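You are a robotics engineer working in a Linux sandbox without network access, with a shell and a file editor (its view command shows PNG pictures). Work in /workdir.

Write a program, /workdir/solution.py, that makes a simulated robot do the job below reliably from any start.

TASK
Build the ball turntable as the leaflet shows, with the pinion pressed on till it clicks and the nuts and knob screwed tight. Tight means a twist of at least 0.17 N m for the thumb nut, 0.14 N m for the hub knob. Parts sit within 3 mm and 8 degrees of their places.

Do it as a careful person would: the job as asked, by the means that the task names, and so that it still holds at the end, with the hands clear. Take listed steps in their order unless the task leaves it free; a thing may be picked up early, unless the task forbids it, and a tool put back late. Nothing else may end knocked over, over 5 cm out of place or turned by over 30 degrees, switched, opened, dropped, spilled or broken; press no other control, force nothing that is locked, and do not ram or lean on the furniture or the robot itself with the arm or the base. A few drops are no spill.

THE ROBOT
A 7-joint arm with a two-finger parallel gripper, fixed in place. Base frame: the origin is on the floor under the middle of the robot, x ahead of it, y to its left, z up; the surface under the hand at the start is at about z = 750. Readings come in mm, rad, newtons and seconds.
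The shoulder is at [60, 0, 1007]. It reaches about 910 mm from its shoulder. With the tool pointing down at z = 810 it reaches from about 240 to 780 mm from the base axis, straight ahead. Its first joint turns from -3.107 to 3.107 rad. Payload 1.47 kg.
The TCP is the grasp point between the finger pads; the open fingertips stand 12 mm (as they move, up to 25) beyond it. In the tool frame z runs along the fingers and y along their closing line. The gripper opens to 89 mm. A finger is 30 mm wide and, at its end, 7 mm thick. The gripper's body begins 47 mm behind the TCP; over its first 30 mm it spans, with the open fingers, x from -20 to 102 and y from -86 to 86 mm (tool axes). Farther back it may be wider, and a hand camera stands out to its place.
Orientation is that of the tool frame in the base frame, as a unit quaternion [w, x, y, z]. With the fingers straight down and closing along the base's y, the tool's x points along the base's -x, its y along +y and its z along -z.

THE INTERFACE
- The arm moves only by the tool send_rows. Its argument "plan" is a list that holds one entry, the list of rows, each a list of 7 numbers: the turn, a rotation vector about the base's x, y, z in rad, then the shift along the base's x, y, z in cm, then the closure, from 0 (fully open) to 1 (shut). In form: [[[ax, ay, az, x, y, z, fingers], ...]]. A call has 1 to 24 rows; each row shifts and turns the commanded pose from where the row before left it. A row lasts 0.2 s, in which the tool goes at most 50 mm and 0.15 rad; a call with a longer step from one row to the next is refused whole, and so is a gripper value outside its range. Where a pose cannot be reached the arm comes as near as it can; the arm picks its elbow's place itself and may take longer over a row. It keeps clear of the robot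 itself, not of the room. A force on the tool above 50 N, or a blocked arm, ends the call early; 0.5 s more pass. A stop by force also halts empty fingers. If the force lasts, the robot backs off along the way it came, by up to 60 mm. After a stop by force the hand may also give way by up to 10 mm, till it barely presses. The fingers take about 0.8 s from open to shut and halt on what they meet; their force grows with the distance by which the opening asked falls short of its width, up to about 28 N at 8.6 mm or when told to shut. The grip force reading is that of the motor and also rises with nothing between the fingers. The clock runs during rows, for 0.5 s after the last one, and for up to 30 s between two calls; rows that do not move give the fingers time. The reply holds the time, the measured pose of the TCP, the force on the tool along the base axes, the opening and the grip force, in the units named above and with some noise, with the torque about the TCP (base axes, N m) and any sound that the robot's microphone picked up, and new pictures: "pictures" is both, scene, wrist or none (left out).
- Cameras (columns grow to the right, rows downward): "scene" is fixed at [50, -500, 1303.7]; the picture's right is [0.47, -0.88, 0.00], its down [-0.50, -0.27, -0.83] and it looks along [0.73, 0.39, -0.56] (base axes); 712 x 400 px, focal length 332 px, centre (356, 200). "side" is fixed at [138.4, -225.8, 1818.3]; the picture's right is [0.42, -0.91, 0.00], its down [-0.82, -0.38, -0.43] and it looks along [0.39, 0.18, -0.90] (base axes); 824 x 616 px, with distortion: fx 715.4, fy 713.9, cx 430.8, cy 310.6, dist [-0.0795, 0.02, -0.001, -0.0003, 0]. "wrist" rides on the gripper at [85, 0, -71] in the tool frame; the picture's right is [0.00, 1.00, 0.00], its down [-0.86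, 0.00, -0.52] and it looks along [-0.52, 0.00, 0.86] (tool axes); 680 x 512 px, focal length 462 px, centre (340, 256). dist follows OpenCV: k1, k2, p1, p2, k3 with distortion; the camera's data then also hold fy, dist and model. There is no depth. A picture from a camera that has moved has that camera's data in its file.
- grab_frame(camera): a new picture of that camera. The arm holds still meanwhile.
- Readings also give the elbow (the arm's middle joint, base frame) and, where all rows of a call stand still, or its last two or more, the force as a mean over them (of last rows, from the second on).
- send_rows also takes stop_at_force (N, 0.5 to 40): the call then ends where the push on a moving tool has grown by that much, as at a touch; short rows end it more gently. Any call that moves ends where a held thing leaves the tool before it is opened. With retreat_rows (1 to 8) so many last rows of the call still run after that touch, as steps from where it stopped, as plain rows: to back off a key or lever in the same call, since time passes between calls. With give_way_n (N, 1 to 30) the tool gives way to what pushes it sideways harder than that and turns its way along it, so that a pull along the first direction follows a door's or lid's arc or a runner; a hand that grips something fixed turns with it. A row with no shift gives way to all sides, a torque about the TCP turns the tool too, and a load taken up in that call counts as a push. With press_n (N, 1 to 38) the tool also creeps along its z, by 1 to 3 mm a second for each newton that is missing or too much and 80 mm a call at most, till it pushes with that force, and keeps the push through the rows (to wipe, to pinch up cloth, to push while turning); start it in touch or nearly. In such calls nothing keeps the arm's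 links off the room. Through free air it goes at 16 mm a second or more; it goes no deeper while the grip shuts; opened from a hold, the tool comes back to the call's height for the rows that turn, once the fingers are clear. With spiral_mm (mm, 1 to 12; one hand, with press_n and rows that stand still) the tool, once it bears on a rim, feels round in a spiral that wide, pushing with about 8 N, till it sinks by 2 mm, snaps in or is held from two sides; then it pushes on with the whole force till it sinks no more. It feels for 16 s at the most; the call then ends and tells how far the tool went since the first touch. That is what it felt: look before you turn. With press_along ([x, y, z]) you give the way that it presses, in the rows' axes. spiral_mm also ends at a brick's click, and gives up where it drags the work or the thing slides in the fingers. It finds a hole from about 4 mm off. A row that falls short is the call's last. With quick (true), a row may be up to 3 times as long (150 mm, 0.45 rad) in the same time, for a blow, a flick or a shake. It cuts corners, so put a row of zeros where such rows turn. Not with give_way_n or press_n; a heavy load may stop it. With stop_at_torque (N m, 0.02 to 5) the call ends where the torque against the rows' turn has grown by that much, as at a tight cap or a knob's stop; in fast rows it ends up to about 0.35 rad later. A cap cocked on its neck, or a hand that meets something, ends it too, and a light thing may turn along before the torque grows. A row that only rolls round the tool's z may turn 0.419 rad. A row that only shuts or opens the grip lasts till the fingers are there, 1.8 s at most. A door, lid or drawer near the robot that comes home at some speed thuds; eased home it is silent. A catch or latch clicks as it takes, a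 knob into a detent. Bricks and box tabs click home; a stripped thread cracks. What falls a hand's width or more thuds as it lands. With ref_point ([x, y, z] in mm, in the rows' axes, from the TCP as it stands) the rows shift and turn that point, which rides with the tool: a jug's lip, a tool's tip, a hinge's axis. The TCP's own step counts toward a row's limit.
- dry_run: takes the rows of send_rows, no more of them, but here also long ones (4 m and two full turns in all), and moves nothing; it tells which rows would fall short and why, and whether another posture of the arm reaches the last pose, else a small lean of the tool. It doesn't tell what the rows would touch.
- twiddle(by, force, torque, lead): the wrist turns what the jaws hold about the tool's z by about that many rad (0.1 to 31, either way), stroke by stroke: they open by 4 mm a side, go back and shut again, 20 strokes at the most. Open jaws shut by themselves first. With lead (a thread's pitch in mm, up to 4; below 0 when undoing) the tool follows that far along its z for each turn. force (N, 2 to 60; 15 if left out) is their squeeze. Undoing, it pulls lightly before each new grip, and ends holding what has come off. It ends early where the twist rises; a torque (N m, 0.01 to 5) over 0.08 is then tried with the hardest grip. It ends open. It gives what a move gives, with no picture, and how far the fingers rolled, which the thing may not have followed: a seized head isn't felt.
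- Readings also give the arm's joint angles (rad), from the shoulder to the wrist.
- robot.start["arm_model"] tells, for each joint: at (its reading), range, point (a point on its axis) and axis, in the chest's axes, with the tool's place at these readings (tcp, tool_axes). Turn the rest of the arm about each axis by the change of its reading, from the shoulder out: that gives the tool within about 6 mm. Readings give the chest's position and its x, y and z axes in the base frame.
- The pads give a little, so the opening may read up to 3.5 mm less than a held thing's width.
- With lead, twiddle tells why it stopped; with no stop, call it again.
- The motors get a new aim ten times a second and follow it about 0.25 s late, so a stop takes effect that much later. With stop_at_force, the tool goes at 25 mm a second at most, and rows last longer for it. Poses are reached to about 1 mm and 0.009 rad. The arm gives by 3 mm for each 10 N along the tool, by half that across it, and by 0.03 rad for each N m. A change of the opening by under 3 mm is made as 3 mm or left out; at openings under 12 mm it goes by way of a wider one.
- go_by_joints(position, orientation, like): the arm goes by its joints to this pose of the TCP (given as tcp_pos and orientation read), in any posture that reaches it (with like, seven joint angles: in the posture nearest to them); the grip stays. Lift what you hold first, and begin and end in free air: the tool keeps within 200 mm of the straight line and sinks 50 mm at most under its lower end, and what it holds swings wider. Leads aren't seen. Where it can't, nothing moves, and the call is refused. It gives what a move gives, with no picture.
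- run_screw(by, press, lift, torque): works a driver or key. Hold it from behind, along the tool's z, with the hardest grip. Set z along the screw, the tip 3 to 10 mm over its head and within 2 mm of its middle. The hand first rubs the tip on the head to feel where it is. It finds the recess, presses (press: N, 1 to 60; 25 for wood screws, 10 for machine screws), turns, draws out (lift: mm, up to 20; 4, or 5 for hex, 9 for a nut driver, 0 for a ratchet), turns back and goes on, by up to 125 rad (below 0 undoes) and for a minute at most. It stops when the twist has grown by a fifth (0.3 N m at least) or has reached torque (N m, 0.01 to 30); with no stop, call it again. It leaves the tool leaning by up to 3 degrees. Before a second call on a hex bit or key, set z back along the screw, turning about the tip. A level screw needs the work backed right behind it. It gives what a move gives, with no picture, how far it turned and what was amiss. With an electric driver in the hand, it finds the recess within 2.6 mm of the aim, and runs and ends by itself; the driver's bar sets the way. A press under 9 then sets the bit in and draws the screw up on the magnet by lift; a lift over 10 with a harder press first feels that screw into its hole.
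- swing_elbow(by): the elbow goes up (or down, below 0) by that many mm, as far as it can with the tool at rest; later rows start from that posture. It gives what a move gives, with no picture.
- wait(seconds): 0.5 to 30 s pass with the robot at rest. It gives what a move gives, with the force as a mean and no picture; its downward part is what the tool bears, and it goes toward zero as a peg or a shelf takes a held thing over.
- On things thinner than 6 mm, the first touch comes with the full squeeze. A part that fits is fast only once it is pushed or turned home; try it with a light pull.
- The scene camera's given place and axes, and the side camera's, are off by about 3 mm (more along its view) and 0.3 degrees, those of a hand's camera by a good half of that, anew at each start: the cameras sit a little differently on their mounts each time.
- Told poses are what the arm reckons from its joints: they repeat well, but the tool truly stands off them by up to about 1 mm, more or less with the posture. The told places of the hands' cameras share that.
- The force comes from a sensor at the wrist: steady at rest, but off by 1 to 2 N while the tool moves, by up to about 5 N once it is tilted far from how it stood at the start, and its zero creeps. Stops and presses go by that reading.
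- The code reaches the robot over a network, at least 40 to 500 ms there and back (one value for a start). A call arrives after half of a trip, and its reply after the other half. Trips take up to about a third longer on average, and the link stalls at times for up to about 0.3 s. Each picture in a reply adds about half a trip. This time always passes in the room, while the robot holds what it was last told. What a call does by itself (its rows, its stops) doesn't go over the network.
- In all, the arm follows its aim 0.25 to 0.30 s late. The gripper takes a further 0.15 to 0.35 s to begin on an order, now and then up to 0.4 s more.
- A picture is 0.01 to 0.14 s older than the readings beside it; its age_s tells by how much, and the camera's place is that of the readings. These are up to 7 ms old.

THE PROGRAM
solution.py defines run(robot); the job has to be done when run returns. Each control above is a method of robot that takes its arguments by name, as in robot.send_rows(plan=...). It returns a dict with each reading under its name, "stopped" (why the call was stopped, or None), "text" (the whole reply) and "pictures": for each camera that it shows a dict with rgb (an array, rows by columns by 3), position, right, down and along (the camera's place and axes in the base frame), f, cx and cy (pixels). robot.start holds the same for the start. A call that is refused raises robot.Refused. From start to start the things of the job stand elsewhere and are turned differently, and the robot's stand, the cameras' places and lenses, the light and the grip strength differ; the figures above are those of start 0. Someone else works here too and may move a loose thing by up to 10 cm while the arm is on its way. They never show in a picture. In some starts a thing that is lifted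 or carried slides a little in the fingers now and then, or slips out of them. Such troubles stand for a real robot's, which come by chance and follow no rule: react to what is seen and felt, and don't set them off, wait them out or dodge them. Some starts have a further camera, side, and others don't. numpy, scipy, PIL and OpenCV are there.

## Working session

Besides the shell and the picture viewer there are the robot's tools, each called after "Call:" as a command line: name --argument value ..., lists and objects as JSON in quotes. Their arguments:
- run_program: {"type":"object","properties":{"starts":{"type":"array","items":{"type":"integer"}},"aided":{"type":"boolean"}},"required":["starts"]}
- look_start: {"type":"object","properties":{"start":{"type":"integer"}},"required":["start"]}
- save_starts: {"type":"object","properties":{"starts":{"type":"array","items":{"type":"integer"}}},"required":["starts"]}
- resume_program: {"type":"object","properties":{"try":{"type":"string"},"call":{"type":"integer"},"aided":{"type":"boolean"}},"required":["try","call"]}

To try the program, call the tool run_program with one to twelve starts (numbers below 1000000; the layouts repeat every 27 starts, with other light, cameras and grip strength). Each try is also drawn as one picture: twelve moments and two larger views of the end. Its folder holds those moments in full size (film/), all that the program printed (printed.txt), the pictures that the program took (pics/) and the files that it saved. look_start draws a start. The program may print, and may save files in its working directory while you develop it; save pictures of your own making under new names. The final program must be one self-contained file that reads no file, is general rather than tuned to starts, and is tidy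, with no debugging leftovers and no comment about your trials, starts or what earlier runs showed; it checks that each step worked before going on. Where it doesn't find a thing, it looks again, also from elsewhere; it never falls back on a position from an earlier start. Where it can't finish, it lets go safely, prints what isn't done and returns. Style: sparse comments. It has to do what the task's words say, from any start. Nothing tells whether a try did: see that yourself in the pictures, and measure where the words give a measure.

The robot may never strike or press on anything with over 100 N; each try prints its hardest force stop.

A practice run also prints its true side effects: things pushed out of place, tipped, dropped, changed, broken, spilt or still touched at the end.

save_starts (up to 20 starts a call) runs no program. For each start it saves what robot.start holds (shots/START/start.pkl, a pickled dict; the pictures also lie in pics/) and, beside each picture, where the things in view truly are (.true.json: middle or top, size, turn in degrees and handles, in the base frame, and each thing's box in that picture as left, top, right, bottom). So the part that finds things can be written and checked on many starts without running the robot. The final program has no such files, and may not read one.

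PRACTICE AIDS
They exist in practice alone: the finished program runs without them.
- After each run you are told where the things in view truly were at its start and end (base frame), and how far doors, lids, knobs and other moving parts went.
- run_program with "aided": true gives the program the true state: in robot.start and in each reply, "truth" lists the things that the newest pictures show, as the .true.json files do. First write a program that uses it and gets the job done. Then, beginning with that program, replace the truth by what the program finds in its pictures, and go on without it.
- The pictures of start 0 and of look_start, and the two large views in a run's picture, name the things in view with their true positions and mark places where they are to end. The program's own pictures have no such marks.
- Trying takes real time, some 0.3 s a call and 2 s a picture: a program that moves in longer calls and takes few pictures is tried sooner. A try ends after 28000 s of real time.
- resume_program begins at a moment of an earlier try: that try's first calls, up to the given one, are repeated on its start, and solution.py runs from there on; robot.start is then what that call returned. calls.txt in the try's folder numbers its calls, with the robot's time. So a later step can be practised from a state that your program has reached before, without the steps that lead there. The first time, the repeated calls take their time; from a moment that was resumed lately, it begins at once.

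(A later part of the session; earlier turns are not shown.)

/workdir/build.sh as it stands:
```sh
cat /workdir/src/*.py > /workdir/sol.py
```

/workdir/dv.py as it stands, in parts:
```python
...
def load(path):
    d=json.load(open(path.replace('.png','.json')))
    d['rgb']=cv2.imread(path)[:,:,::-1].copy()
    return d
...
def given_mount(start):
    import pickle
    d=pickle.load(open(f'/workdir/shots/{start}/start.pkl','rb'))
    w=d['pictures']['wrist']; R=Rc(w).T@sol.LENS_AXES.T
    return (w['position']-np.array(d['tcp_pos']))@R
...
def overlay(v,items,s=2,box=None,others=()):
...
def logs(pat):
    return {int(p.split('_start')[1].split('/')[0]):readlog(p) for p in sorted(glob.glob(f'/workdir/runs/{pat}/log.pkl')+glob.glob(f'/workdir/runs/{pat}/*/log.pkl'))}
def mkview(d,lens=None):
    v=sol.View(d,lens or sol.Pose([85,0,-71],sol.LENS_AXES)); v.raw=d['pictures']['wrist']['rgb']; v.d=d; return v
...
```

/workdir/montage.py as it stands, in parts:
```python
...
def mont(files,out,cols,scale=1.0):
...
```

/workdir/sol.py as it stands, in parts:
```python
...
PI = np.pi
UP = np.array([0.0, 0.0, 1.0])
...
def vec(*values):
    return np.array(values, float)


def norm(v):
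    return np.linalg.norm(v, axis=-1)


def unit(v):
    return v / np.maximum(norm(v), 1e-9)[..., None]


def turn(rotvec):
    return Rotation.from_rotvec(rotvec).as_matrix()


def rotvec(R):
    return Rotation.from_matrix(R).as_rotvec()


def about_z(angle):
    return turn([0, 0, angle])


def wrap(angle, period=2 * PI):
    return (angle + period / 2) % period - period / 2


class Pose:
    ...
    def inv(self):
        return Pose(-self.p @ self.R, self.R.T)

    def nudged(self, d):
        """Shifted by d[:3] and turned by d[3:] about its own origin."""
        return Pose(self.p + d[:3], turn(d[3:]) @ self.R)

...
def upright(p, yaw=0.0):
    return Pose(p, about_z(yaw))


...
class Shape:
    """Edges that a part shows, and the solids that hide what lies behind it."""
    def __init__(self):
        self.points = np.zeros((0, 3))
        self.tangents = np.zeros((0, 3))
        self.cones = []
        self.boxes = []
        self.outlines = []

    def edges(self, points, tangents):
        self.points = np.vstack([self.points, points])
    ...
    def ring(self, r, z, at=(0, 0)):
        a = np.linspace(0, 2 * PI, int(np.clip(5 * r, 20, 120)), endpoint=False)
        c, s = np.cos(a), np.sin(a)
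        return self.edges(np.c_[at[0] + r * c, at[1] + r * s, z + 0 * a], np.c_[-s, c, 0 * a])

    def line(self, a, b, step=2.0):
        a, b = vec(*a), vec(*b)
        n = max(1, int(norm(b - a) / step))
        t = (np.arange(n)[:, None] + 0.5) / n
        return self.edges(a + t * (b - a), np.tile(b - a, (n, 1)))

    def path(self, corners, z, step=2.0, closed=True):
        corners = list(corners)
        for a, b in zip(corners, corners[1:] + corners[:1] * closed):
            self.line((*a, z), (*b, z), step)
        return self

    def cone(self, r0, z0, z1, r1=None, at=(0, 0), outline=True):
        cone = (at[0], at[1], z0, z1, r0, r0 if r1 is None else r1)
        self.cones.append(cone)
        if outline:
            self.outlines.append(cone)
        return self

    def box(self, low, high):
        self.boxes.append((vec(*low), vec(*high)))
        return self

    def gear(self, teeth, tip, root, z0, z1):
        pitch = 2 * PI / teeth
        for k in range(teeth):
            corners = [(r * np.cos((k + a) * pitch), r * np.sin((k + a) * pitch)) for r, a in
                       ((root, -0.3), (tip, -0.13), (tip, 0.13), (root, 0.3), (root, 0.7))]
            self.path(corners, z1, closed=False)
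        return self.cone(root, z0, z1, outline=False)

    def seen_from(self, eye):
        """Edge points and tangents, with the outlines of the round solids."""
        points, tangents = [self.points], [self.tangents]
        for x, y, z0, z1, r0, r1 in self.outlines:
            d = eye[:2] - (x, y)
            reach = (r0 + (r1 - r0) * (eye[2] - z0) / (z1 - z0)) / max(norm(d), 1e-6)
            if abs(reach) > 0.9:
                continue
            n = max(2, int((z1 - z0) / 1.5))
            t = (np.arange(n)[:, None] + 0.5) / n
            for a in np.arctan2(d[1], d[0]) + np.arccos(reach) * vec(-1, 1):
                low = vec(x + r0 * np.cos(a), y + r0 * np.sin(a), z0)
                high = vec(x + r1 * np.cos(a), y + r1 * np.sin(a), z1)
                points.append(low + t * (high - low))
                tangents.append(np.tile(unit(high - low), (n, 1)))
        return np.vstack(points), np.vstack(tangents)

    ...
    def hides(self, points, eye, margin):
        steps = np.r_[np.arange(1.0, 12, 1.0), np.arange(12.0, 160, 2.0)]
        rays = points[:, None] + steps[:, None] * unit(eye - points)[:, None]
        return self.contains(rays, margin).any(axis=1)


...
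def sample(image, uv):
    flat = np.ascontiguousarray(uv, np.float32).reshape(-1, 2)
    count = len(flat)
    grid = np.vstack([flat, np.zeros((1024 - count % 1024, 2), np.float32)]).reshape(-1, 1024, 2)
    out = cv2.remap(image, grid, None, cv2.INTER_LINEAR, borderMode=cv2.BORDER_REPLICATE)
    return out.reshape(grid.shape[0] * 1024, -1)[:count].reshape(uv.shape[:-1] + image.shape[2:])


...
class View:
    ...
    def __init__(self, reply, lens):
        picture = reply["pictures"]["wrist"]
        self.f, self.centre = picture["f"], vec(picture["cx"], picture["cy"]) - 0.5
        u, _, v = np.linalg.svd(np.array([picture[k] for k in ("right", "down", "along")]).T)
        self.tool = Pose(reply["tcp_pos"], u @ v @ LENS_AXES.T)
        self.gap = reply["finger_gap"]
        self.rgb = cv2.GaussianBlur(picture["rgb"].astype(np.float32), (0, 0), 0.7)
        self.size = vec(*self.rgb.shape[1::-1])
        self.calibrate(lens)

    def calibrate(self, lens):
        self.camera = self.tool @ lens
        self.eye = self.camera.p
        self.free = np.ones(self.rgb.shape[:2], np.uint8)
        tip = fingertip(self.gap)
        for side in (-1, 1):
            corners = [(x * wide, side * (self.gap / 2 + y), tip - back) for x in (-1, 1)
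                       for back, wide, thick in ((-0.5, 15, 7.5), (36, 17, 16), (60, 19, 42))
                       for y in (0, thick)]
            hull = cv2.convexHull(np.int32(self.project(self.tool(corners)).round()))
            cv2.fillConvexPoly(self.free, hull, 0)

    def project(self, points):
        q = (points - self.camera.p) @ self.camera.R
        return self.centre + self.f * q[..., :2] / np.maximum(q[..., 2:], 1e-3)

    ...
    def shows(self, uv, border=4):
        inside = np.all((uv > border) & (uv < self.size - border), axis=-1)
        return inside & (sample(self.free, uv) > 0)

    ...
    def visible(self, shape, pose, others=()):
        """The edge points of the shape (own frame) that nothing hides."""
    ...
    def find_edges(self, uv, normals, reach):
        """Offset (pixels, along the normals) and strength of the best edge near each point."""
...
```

View /workdir/pics/m1.png

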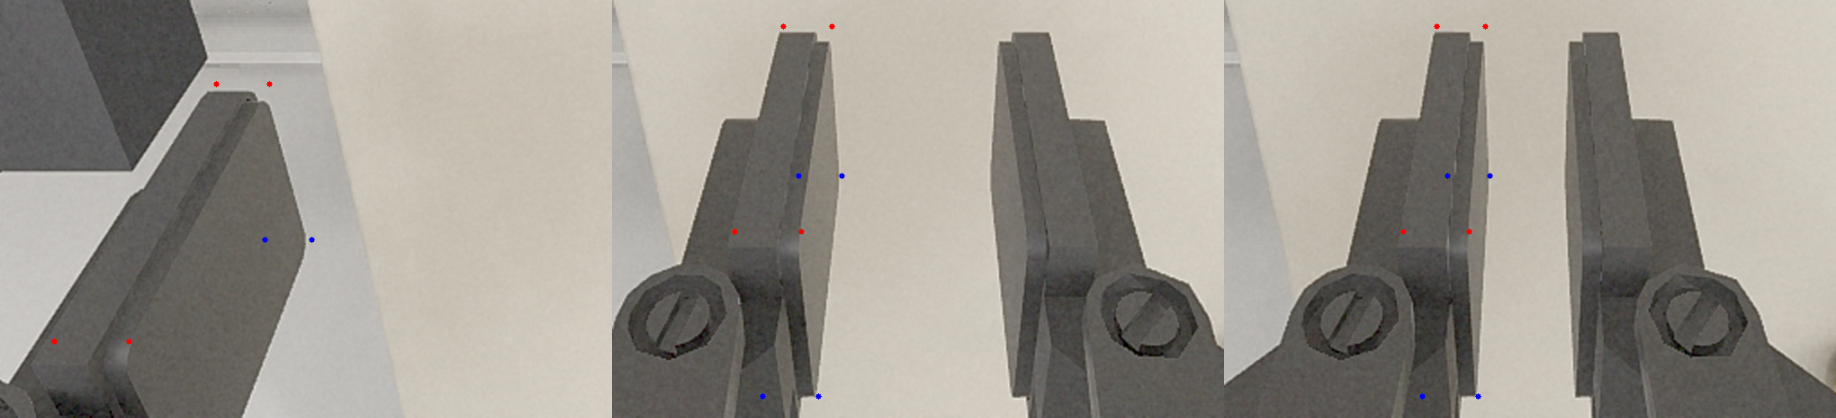

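```bash
cd /workdir; cat > src/e_fit.py <<'E'


class Fit:
    def __init__(self, pose, support, count):
        self.pose, self.support, self.count = pose, support, count


def scan(shape, pose, view, shifts, turns=(0.0,), others=()):
    """The pose among the given shifts and turns whose edges match the picture best."""
    best = (-1.0, pose)
    for angle in turns:
        trial = Pose(pose.p, pose.R @ about_z(angle))
        points, tangents = view.visible(shape, trial, others)
        if len(points) < 12:
            continue
        thin = slice(None, None, 1 + len(points) // 160)
        points, tangents = trial(points[thin]), tangents[thin] @ trial.R.T
        nx, ny = view.normals(points, tangents).T
        uv = view.project(points + shifts[:, None])
        xx, xy, yy = np.moveaxis(sample(view.tensor, uv), -1, 0)
        across = np.sqrt(np.maximum(xx * nx * nx + 2 * xy * nx * ny + yy * ny * ny, 0))
        along = np.sqrt(np.maximum(xx + yy - across ** 2, 0))
        score = (np.maximum(across - along, 0) / (across + along + 8)).mean(axis=1)
        if score.max() > best[0]:
            best = (score.max(), Pose(trial.p + shifts[score.argmax()], trial.R))
    return best[1], best[0]


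def grid(radius, step, axes=((1, 0, 0), (0, 1, 0))):
    ticks = np.arange(-(radius // step), radius // step + 1) * step
    cells = np.stack(np.meshgrid(ticks, ticks), -1).reshape(-1, 2)
    return cells[norm(cells) <= radius + 1e-6] @ np.array(axes, float)


def fit(shape, pose, views, sigma, others=(), in_hand=False, prior=None,
        reaches=(4, 3, 2, 1.5, 1.5)):
    """Least-squares pose from edges; sigma tells how far it may stray from the prior."""
    prior = prior or pose
    stiffness = 2.0 / np.square(sigma)
    for reach in reaches:
        stray = np.r_[pose.p - prior.p, rotvec(pose.R @ prior.R.T)]
        H, g, hits, count = np.diag(stiffness), -stiffness * stray, 0, 0
        for view in views:
            frame = view.tool if in_hand else Pose()
            where = frame @ pose
            points, tangents = view.visible(shape, where, others)
            if not len(points):
                continue
            uv = view.project(where(points))
            normals = view.normals(where(points), tangents @ where.R.T)
            offset, strength = view.find_edges(uv, normals, reach)
            J = np.array([((view.project((frame @ pose.nudged(d))(points)) - uv) * normals).sum(1)
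                          for d in 1e-3 * np.eye(6)]).T / 1e-3
            weight = np.clip((strength - 2) / 12, 0, 1) / (1 + (offset / max(0.5, reach / 3)) ** 2)
            H, g = H + J.T @ (J * weight[:, None]), g + J.T @ (weight * offset)
            hits, count = hits + np.sum((strength > 4) & (abs(offset) < 0.9)), count + len(points)
        pose = pose.nudged(np.linalg.solve(H, g))
    return Fit(pose, hits / max(count, 1), count)
E
python3 - <<'E'
import re
s=open('/workdir/src/d_view.py').read()
s=s.replace('''        self.calibrate(lens)

''','''        gx, gy = (cv2.Sobel(self.rgb, -1, *d, ksize=3) / 8 for d in ((1, 0), (0, 1)))
        self.tensor = np.dstack([(a * b).sum(axis=2) for a, b in ((gx, gx), (gx, gy), (gy, gy))])
        self.calibrate(lens)

''',1)
s=s.replace('''                       for back, wide, thick in ((-0.5, 15, 7.5), (36, 17, 16), (60, 19, 42))
                       for y in (0, thick)]''','''                       for back, wide, thick in ((-0.3, 15, 8), (37, 15, 14), (55, 17, 34))
                       for y in (-0.3, thick)]''')
open('/workdir/src/d_view.py','w').write(s)
s=open('/workdir/src/b_shape.py').read()
s=s.replace('''        self.outlines = []
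''','''        self.outlines = []
        self.ball = None
''',1)
s=s.replace('''        points, tangents = [self.points], [self.tangents]
''','''        points, tangents = [self.points], [self.tangents]
        if self.ball:
            to_eye = eye - self.ball * UP
            lift = self.ball ** 2 / norm(to_eye)
            rim = Shape().ring(np.sqrt(self.ball ** 2 - lift ** 2), lift)
            R = leaning(to_eye)
            return rim.points @ R.T + self.ball * UP, rim.tangents @ R.T
''',1)
open('/workdir/src/b_shape.py','w').write(s)
s=open('/workdir/src/a_head.py').read()
s=s.replace('''def wrap(''','''def leaning(axis):
    """The shortest turn that takes the vertical to this axis."""
    normal = np.cross(UP, unit(axis))
    return turn(unit(normal) * np.arctan2(norm(normal), unit(axis)[2]))


def wrap(''',1)
open('/workdir/src/a_head.py','w').write(s)
E
sh build.sh
cat > dims.py <<'E'
from dv import *
from sol import *
import pickle,json,sys
np.set_printoptions(suppress=True,linewidth=200)
def G(D): return type('g',(),D)
def motor(D):
    g=G(D); s=Shape(); a,b=g.w,g.w-g.c
    s.path([(a,-b),(a,b),(b,a),(-b,a),(-a,b),(-a,-b),(-b,-a),(b,-a)],g.h)
    for x in (-1,1):
        for y in (-1,1): s.ring(g.rh,g.h,(x*g.p,y*g.p))
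    s.ring(g.rb,g.hb).cone(10.5,20,23.5,outline=False).cone(2.5,23,37,outline=False).box((-20,-20,0),(20,20,20))
    s.path([(g.cw,23.5),(g.cw,g.cl),(-g.cw,g.cl),(-g.cw,23.5)],g.ch,closed=False)
    return s
def pinion(D):
    g=G(D); return Shape().gear(14,g.tip,g.root,0,g.h).ring(g.rh,g.h)
def dgear(D):
    g=G(D); return Shape().gear(32,g.tip,g.root,0,g.t).ring(g.rh,g.h).cone(12,5,17.5,outline=False)
def bgear(D):
    g=G(D); return Shape().gear(48,g.tip,g.root,0,g.t).ring(g.rh,g.h).ring(g.r,g.h).cone(g.r,7,36.5)
def bearing(D):
    g=G(D); return Shape().ring(g.r,g.h).ring(g.r1,g.h).ring(g.r2,g.h).ring(g.rh,g.h).cone(g.r,0,6.8)
def tube(D):
    g=G(D); return Shape().ring(g.r,g.h).ring(g.rh,g.h).cone(g.r,0,45.5)
def bridge(D):
    g=G(D); s=Shape()
    for k in (-1,1): s.line((-47,k*g.w,g.h),(47,k*g.w,g.h)).line((k*g.l,-6,g.h),(k*g.l,6,g.h))
    for k in (-1,0,1): s.ring(g.rh,g.h,(k*g.p,0))
    return s
def nut(D):
    g=G(D); return Shape().ring(g.r,g.h).ring(g.rh,g.h).ring(g.r,0).cone(g.r,0,g.h-.2)
def knob(D):
    g=G(D); return Shape().ring(g.r,g.h).ring(g.r,0).cone(g.r,0,g.h-.2)
def platter(D):
    g=G(D); s=Shape().ring(g.R,g.t).ring(g.r,g.h).ring(g.rh,g.h).ring(g.r,g.t).cone(g.r,5.5,19.5)
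    for k in range(3):
        at=g.p*vec(np.cos(k*2*PI/3),np.sin(k*2*PI/3)); s.ring(g.rb,g.hb,at).ring(g.rb,g.t,at).cone(g.rb,g.t,g.hb,at=at,outline=False)
    return s
def stand(D):
    g=G(D); return Shape().ring(g.r1,g.h).ring(g.rh,g.h).ring(g.r0,0).cone(g.r0,0,g.h,g.r1)
def ball(D):
    s=Shape(); s.ball=D['r']; return s
K={'pancake stepper':(motor,dict(w=21.1,c=4,h=22,rh=1.5,p=15.5,rb=11,hb=24,cw=8,cl=28,ch=10),2*PI),
'pinion':(pinion,dict(tip=12,root=8.7,h=12.1,rh=2.6),2*PI/14),
'double gear':(dgear,dict(tip=25.5,root=22.2,t=6,h=18,rh=3.2),2*PI/32),
'big gear':(bgear,dict(tip=37.5,root=34.2,t=6,h=37,rh=4.3,r=10.05),2*PI/48),
'ball bearing':(bearing,dict(r=11.05,r1=9.3,r2=6.05,rh=4.05,h=7),0),
'spacer tube':(tube,dict(r=6.05,rh=3.3,h=46),0),
'bridge plate':(bridge,dict(w=12,l=53,h=5,rh=3.3,p=42),PI),
'thumb nut':(nut,dict(r=12.5,h=13,rh=3),0),
'knob':(knob,dict(r=13.5,h=14),0),
'round platter':(platter,dict(R=66,t=5,r=12.05,h=20,rh=4.3,p=47,rb=15.05,hb=9),2*PI/3),
'ball stand':(stand,dict(r1=15.05,r0=18.5,h=30,rh=9.05),0),
'practice ball':(ball,dict(r=20.05),0)}
L=logs('007_start*'); lens=pickle.load(open('lens.pkl','rb'))
VV={s:[mkview(d,lens[s]) for d in L[s]] for s in (0,2,5,12,17,20,21,26)}
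VV[0]+=[view(f'runs/004_start0/pics/{n:03d}_wrist.png',given_mount(0),lens[0]) for n in (21,23,28,30,32,35,37,40,42,44)]
def insts(name):
    out=[]
    for s,V in VV.items():
        T=json.load(open(f'shots/{s}/pics/000_side.true.json'))['things']
        if s==0: T+=[dict(name='pinion',centre=[465,203,0],foot_top_z=[756],tilt=0,yaw=0),dict(name='knob',centre=[682,-80,0],foot_top_z=[756],tilt=0,yaw=0)]
        for t in T:
            if t['name']!=name or (t['tilt'] and name!='practice ball'): continue
            if (s,name) in((0,'ball stand'),(17,'double gear')): continue
            po=upright([*t['centre'][:2],t['foot_top_z'][0]],0)
            vs=[v for v in V if norm(v.eye-po.p)<270 and v.shows(v.project(po.p+(0,0,10)),30)]
            if vs: out.append((s,po,vs))
    return out
def solve(name,fixed=()):
    f,D,per=K[name]; D=dict(D); I=insts(name); sh=f(D); poses=[]
    for s,po,vs in I:
        v=min(vs,key=lambda v:norm(v.eye-po.p))
        turns=np.arange(0,per,min(per/6,.06)) if per else (0,)
        poses.append(scan(sh,po,v,grid(5,.7),turns)[0])
    free=[k for k in D if k not in fixed]; nf=len(free)
    for reach in (4,4,3,3,2,2,2,1.5,1.5,1.5):
        sh=f(D); shs=[f({**D,k:D[k]+.0003}) for k in free]
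        n=nf+4*len(I); H=np.eye(n)*.3; g=np.zeros(n); med=[]
        for i,(s,p0,vs) in enumerate(I):
            po=poses[i]; j=nf+4*i; H[j+2,j+2]+=1/.15**2; g[j+2]-=(po.p[2]-p0.p[2])/.15**2
            for v in vs:
                eye=po.inv()(v.eye); P,T=sh.seen_from(eye); keep=v.shows(v.project(po(P)))&~sh.hides(P,eye,-.25)
                if keep.sum()<10: continue
                uv=v.project(po(P[keep])); nn=v.normals(po(P[keep]),T[keep]@po.R.T); off,gr=v.find_edges(uv,nn,reach)
                J=[]
                for q in shs:
                    Q=q.seen_from(eye)[0]; J.append(((v.project(po(Q[keep]))-uv)*nn).sum(1)/.0003 if len(Q)==len(P) else off*0)
                for a in (0,1,2,5): J.append(((v.project(po.nudged(np.eye(6)[a]*.001)(P[keep]))-uv)*nn).sum(1)/.001)
                J=np.array(J).T; w=np.clip((gr-2)/12,0,1)/(1+(off/max(.5,reach/3))**2); idx=np.r_[0:nf,j:j+4]
                H[np.ix_(idx,idx)]+=J.T@(J*w[:,None]); g[idx]+=J.T@(w*off); med.append(np.median(abs(off)))
        x=np.linalg.solve(H,g)
        for k,d in zip(free,x): D[k]+=d
        for i in range(len(I)): d=x[nf+4*i:nf+4*i+4]; poses[i]=poses[i].nudged(vec(*d[:3],0,0,d[3]*(per>0)))
    E=np.array([p.p-i[1].p for p,i in zip(poses,I)])
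    print(name,len(I),{k:round(float(v),2) for k,v in D.items()},'med',np.mean(med).round(2),'err',E.mean(0).round(2),E.std(0).round(2))
    v=min(I[0][2],key=lambda v:norm(v.eye-poses[0].p)); im=overlay(v,[(f(D),poses[0])],3,8)
    return cv2.resize(im,None,fx=380/max(im.shape),fy=380/max(im.shape),interpolation=cv2.INTER_AREA)
if __name__=='__main__':
    mont([solve(n) for n in K],'pics/m1.png',4)
E
time python3 dims.py
```

```text
pancake stepper 5 {'w': 20.95, 'c': 3.55, 'h': 22.91, 'rh': 1.32, 'p': 15.51, 'rb': 10.95, 'hb': 24.83, 'cw': 7.14, 'cl': 27.59, 'ch': 10.64} med 0.4 err [ 0.25 -0.78 -0.  ] [1.98 2.21 0.25]
pinion 1 {'tip': 11.85, 'root': 8.97, 'h': 14.13, 'rh': 2.55} med 0.42 err [0.28 0.45 0.  ] [0. 0. 0.]
double gear 7 {'tip': 25.38, 'root': 22.42, 't': 6.49, 'h': 18.51, 'rh': 3.13} med 0.49 err [-0.13  0.05  0.  ] [0.32 0.67 0.56]
big gear 8 {'tip': 37.42, 'root': 34.51, 't': 8.06, 'h': 37.09, 'rh': 4.14, 'r': 9.88} med 0.46 err [-0.06 -0.18  0.  ] [0.42 0.85 0.38]
ball bearing 8 {'r': 10.81, 'r1': 9.35, 'r2': 5.87, 'rh': 4.14, 'h': 6.87} med 0.52 err [ 0.14 -0.07  0.  ] [0.3  0.46 0.63]
spacer tube 15 {'r': 5.91, 'rh': 3.23, 'h': 46.22} med 0.47 err [-0.27  0.01  0.  ] [0.44 1.17 0.22]
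bridge plate 8 {'w': 11.92, 'l': 52.88, 'h': 5.48, 'rh': 3.41, 'p': 41.95} med 0.36 err [-0.    0.22  0.  ] [0.37 0.58 0.62]
thumb nut 16 {'r': 12.23, 'h': 13.4, 'rh': 3.13} med 0.49 err [-0.02  0.21  0.03] [0.41 0.47 0.55]
knob 1 {'r': 12.93, 'h': 16.06} med 0.96 err [ 0.81 -4.34 -0.06] [0. 0. 0.]
round platter 8 {'R': 65.99, 't': 5.66, 'r': 11.85, 'h': 19.84, 'rh': 4.16, 'p': 46.34, 'rb': 15.57, 'hb': 8.75} med 0.49 err [ 0.08 -0.1   0.  ] [0.49 0.66 0.51]
ball stand 17 {'r1': 14.57, 'r0': 18.54, 'h': 29.58, 'rh': 8.92} med 0.45 err [0.41 0.02 0.11] [0.45 0.58 0.36]
practice ball 14 {'r': 19.98} med 0.51 err [-0.21 -0.26 -0.01] [0.98 0.77 0.34]
real	0m16.925s
user	0m15.021s
sys	0m2.106s
```

View /workdir/pics/m1.png

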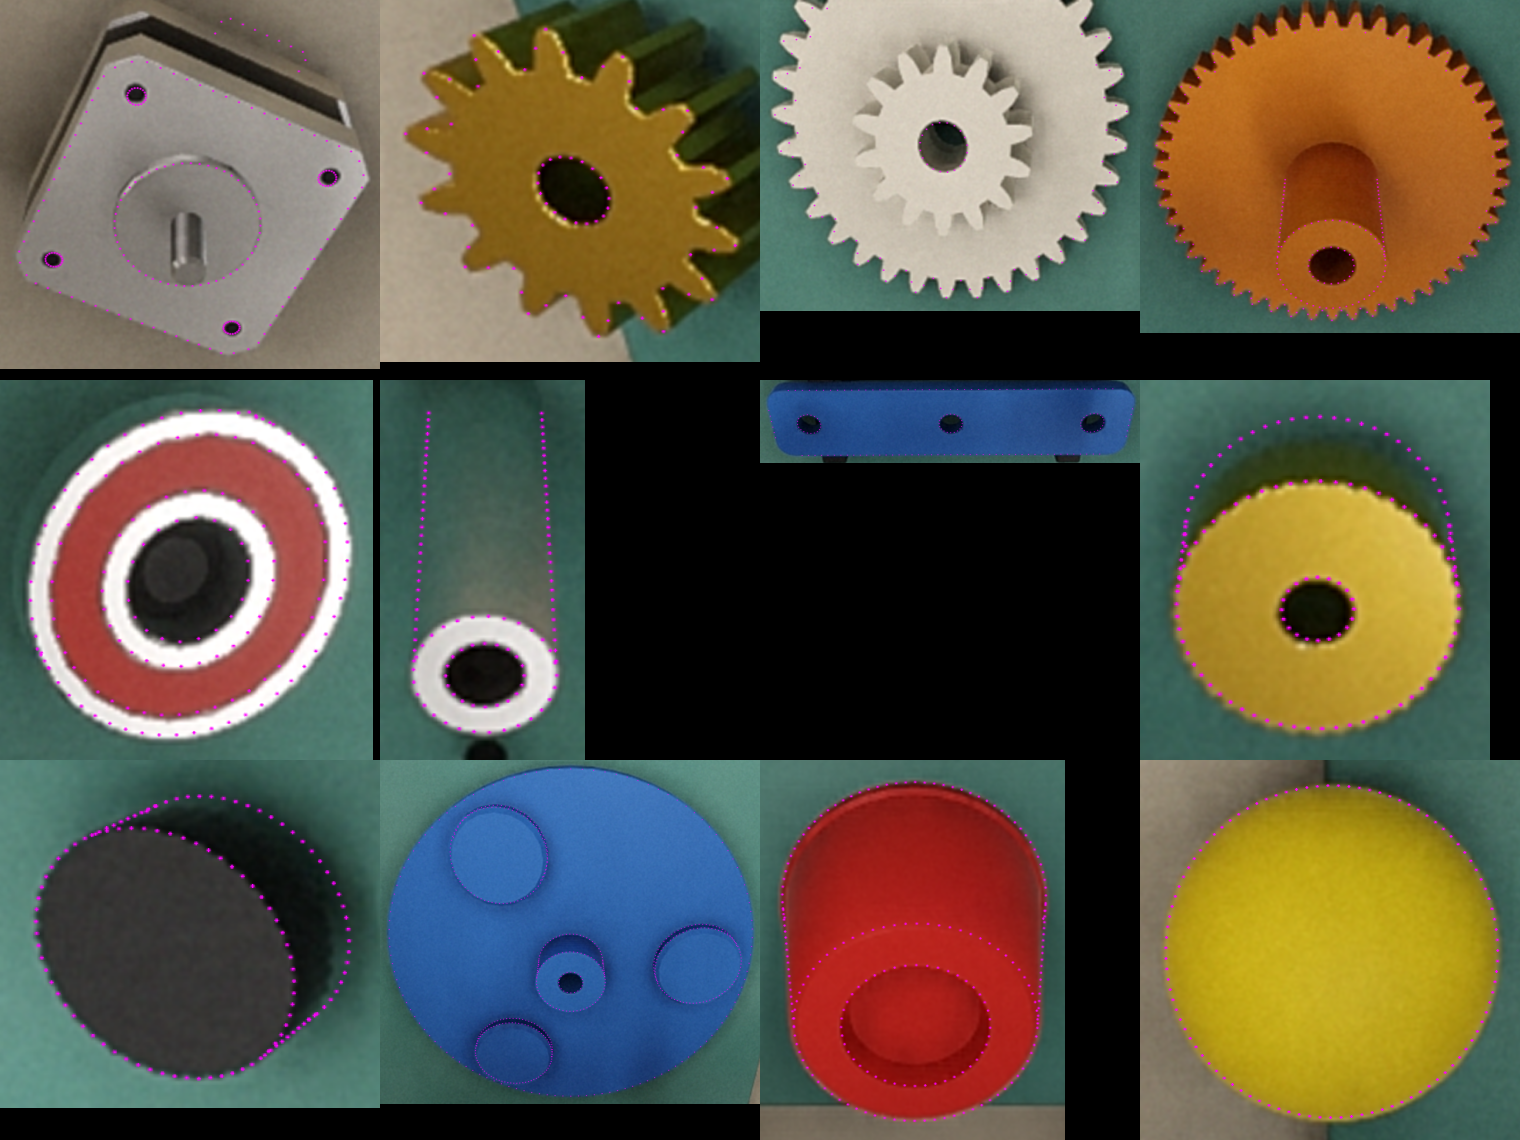

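```bash
cd /workdir && ls && cat build.sh && wc -l src/* && cat src/a_head.py src/b_shape.py
```

```text
__pycache__
build.sh
calib2.py
calib_dev.py
devrun.py
dims.py
dv.py
lens.pkl
lib0.py
montage.py
pics
runs
shots
sol.py
solution.py
src
start0
cat /workdir/src/*.py > /workdir/sol.py
   79 src/a_head.py
   94 src/b_shape.py
   85 src/d_view.py
   58 src/e_fit.py
   80 src/f_arm.py
  396 total
"""Builds the ball turntable of the leaflet with one arm and its wrist camera.

Parts are found by colour and shape, then measured by fitting 3-D edge models
to the pictures. Lengths are in mm, angles in rad, forces in N.
"""
import cv2
import numpy as np
from scipy.spatial.transform import Rotation

PI = np.pi
UP = np.array([0.0, 0.0, 1.0])
DOWN = np.diag([-1.0, 1.0, -1.0])
LENS_AXES = Rotation.from_rotvec([0, -0.5431, 0]).as_matrix() @ np.array(
    [[0.0, -1, 0], [1, 0, 0], [0, 0, 1]])


def vec(*values):
    return np.array(values, float)


def norm(v):
    return np.linalg.norm(v, axis=-1)


def unit(v):
    return v / np.maximum(norm(v), 1e-9)[..., None]


def turn(rotvec):
    return Rotation.from_rotvec(rotvec).as_matrix()


def rotvec(R):
    return Rotation.from_matrix(R).as_rotvec()


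def about_z(angle):
    return turn([0, 0, angle])


def leaning(axis):
    """The shortest turn that takes the vertical to this axis."""
    normal = np.cross(UP, unit(axis))
    return turn(unit(normal) * np.arctan2(norm(normal), unit(axis)[2]))


def wrap(angle, period=2 * PI):
    return (angle + period / 2) % period - period / 2


class Pose:
    def __init__(self, p=(0, 0, 0), R=None):
        self.p = np.array(p, float)
        self.R = np.eye(3) if R is None else np.array(R, float)

    def __call__(self, points):
        return np.asarray(points, float) @ self.R.T + self.p

    def __matmul__(self, other):
        return Pose(self(other.p), self.R @ other.R)

    def inv(self):
        return Pose(-self.p @ self.R, self.R.T)

    def nudged(self, d):
        """Shifted by d[:3] and turned by d[3:] about its own origin."""
        return Pose(self.p + d[:3], turn(d[3:]) @ self.R)

    @property
    def yaw(self):
        return np.arctan2(self.R[1, 0] - self.R[0, 1], self.R[0, 0] + self.R[1, 1])

    @property
    def tilt(self):
        return np.arccos(np.clip(self.R[2, 2], -1, 1))


def upright(p, yaw=0.0):
    return Pose(p, about_z(yaw))


# ---------------------------------------------------------------- edge models

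class Shape:
    """Edges that a part shows, and the solids that hide what lies behind it."""

    def __init__(self):
        self.points = np.zeros((0, 3))
        self.tangents = np.zeros((0, 3))
        self.cones = []
        self.boxes = []
        self.outlines = []
        self.ball = None

    def edges(self, points, tangents):
        self.points = np.vstack([self.points, points])
        self.tangents = np.vstack([self.tangents, unit(tangents)])
        return self

    def ring(self, r, z, at=(0, 0)):
        a = np.linspace(0, 2 * PI, int(np.clip(5 * r, 20, 120)), endpoint=False)
        c, s = np.cos(a), np.sin(a)
        return self.edges(np.c_[at[0] + r * c, at[1] + r * s, z + 0 * a], np.c_[-s, c, 0 * a])

    def line(self, a, b, step=2.0):
        a, b = vec(*a), vec(*b)
        n = max(1, int(norm(b - a) / step))
        t = (np.arange(n)[:, None] + 0.5) / n
        return self.edges(a + t * (b - a), np.tile(b - a, (n, 1)))

    def path(self, corners, z, step=2.0, closed=True):
        corners = list(corners)
        for a, b in zip(corners, corners[1:] + corners[:1] * closed):
            self.line((*a, z), (*b, z), step)
        return self

    def cone(self, r0, z0, z1, r1=None, at=(0, 0), outline=True):
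        cone = (at[0], at[1], z0, z1, r0, r0 if r1 is None else r1)
        self.cones.append(cone)
        if outline:
            self.outlines.append(cone)
        return self

    def box(self, low, high):
        self.boxes.append((vec(*low), vec(*high)))
        return self

    def gear(self, teeth, tip, root, z0, z1):
        pitch = 2 * PI / teeth
        for k in range(teeth):
            corners = [(r * np.cos((k + a) * pitch), r * np.sin((k + a) * pitch)) for r, a in
                       ((root, -0.3), (tip, -0.13), (tip, 0.13), (root, 0.3), (root, 0.7))]
            self.path(corners, z1, closed=False)
        return self.cone(root, z0, z1, outline=False)

    def seen_from(self, eye):
        """Edge points and tangents, with the outlines of the round solids."""
        points, tangents = [self.points], [self.tangents]
        if self.ball:
            to_eye = eye - self.ball * UP
            lift = self.ball ** 2 / norm(to_eye)
            rim = Shape().ring(np.sqrt(self.ball ** 2 - lift ** 2), lift)
            R = leaning(to_eye)
            return rim.points @ R.T + self.ball * UP, rim.tangents @ R.T
        for x, y, z0, z1, r0, r1 in self.outlines:
            d = eye[:2] - (x, y)
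            reach = (r0 + (r1 - r0) * (eye[2] - z0) / (z1 - z0)) / max(norm(d), 1e-6)
            if abs(reach) > 0.9:
                continue
            n = max(2, int((z1 - z0) / 1.5))
            t = (np.arange(n)[:, None] + 0.5) / n
            for a in np.arctan2(d[1], d[0]) + np.arccos(reach) * vec(-1, 1):
                low = vec(x + r0 * np.cos(a), y + r0 * np.sin(a), z0)
                high = vec(x + r1 * np.cos(a), y + r1 * np.sin(a), z1)
                points.append(low + t * (high - low))
                tangents.append(np.tile(unit(high - low), (n, 1)))
        return np.vstack(points), np.vstack(tangents)

    def contains(self, P, margin=0.0):
        inside = np.zeros(P.shape[:-1], bool)
        z = P[..., 2]
        for x, y, z0, z1, r0, r1 in self.cones:
            r = r0 + (r1 - r0) * np.clip((z - z0) / (z1 - z0), 0, 1) + margin
            inside |= ((z > z0 - margin) & (z < z1 + margin)
                       & ((P[..., 0] - x) ** 2 + (P[..., 1] - y) ** 2 < r * r))
        for low, high in self.boxes:
            inside |= np.all((P > low - margin) & (P < high + margin), axis=-1)
        return inside

    def hides(self, points, eye, margin):
        steps = np.r_[np.arange(1.0, 12, 1.0), np.arange(12.0, 160, 2.0)]
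        rays = points[:, None] + steps[:, None] * unit(eye - points)[:, None]
        return self.contains(rays, margin).any(axis=1)
```

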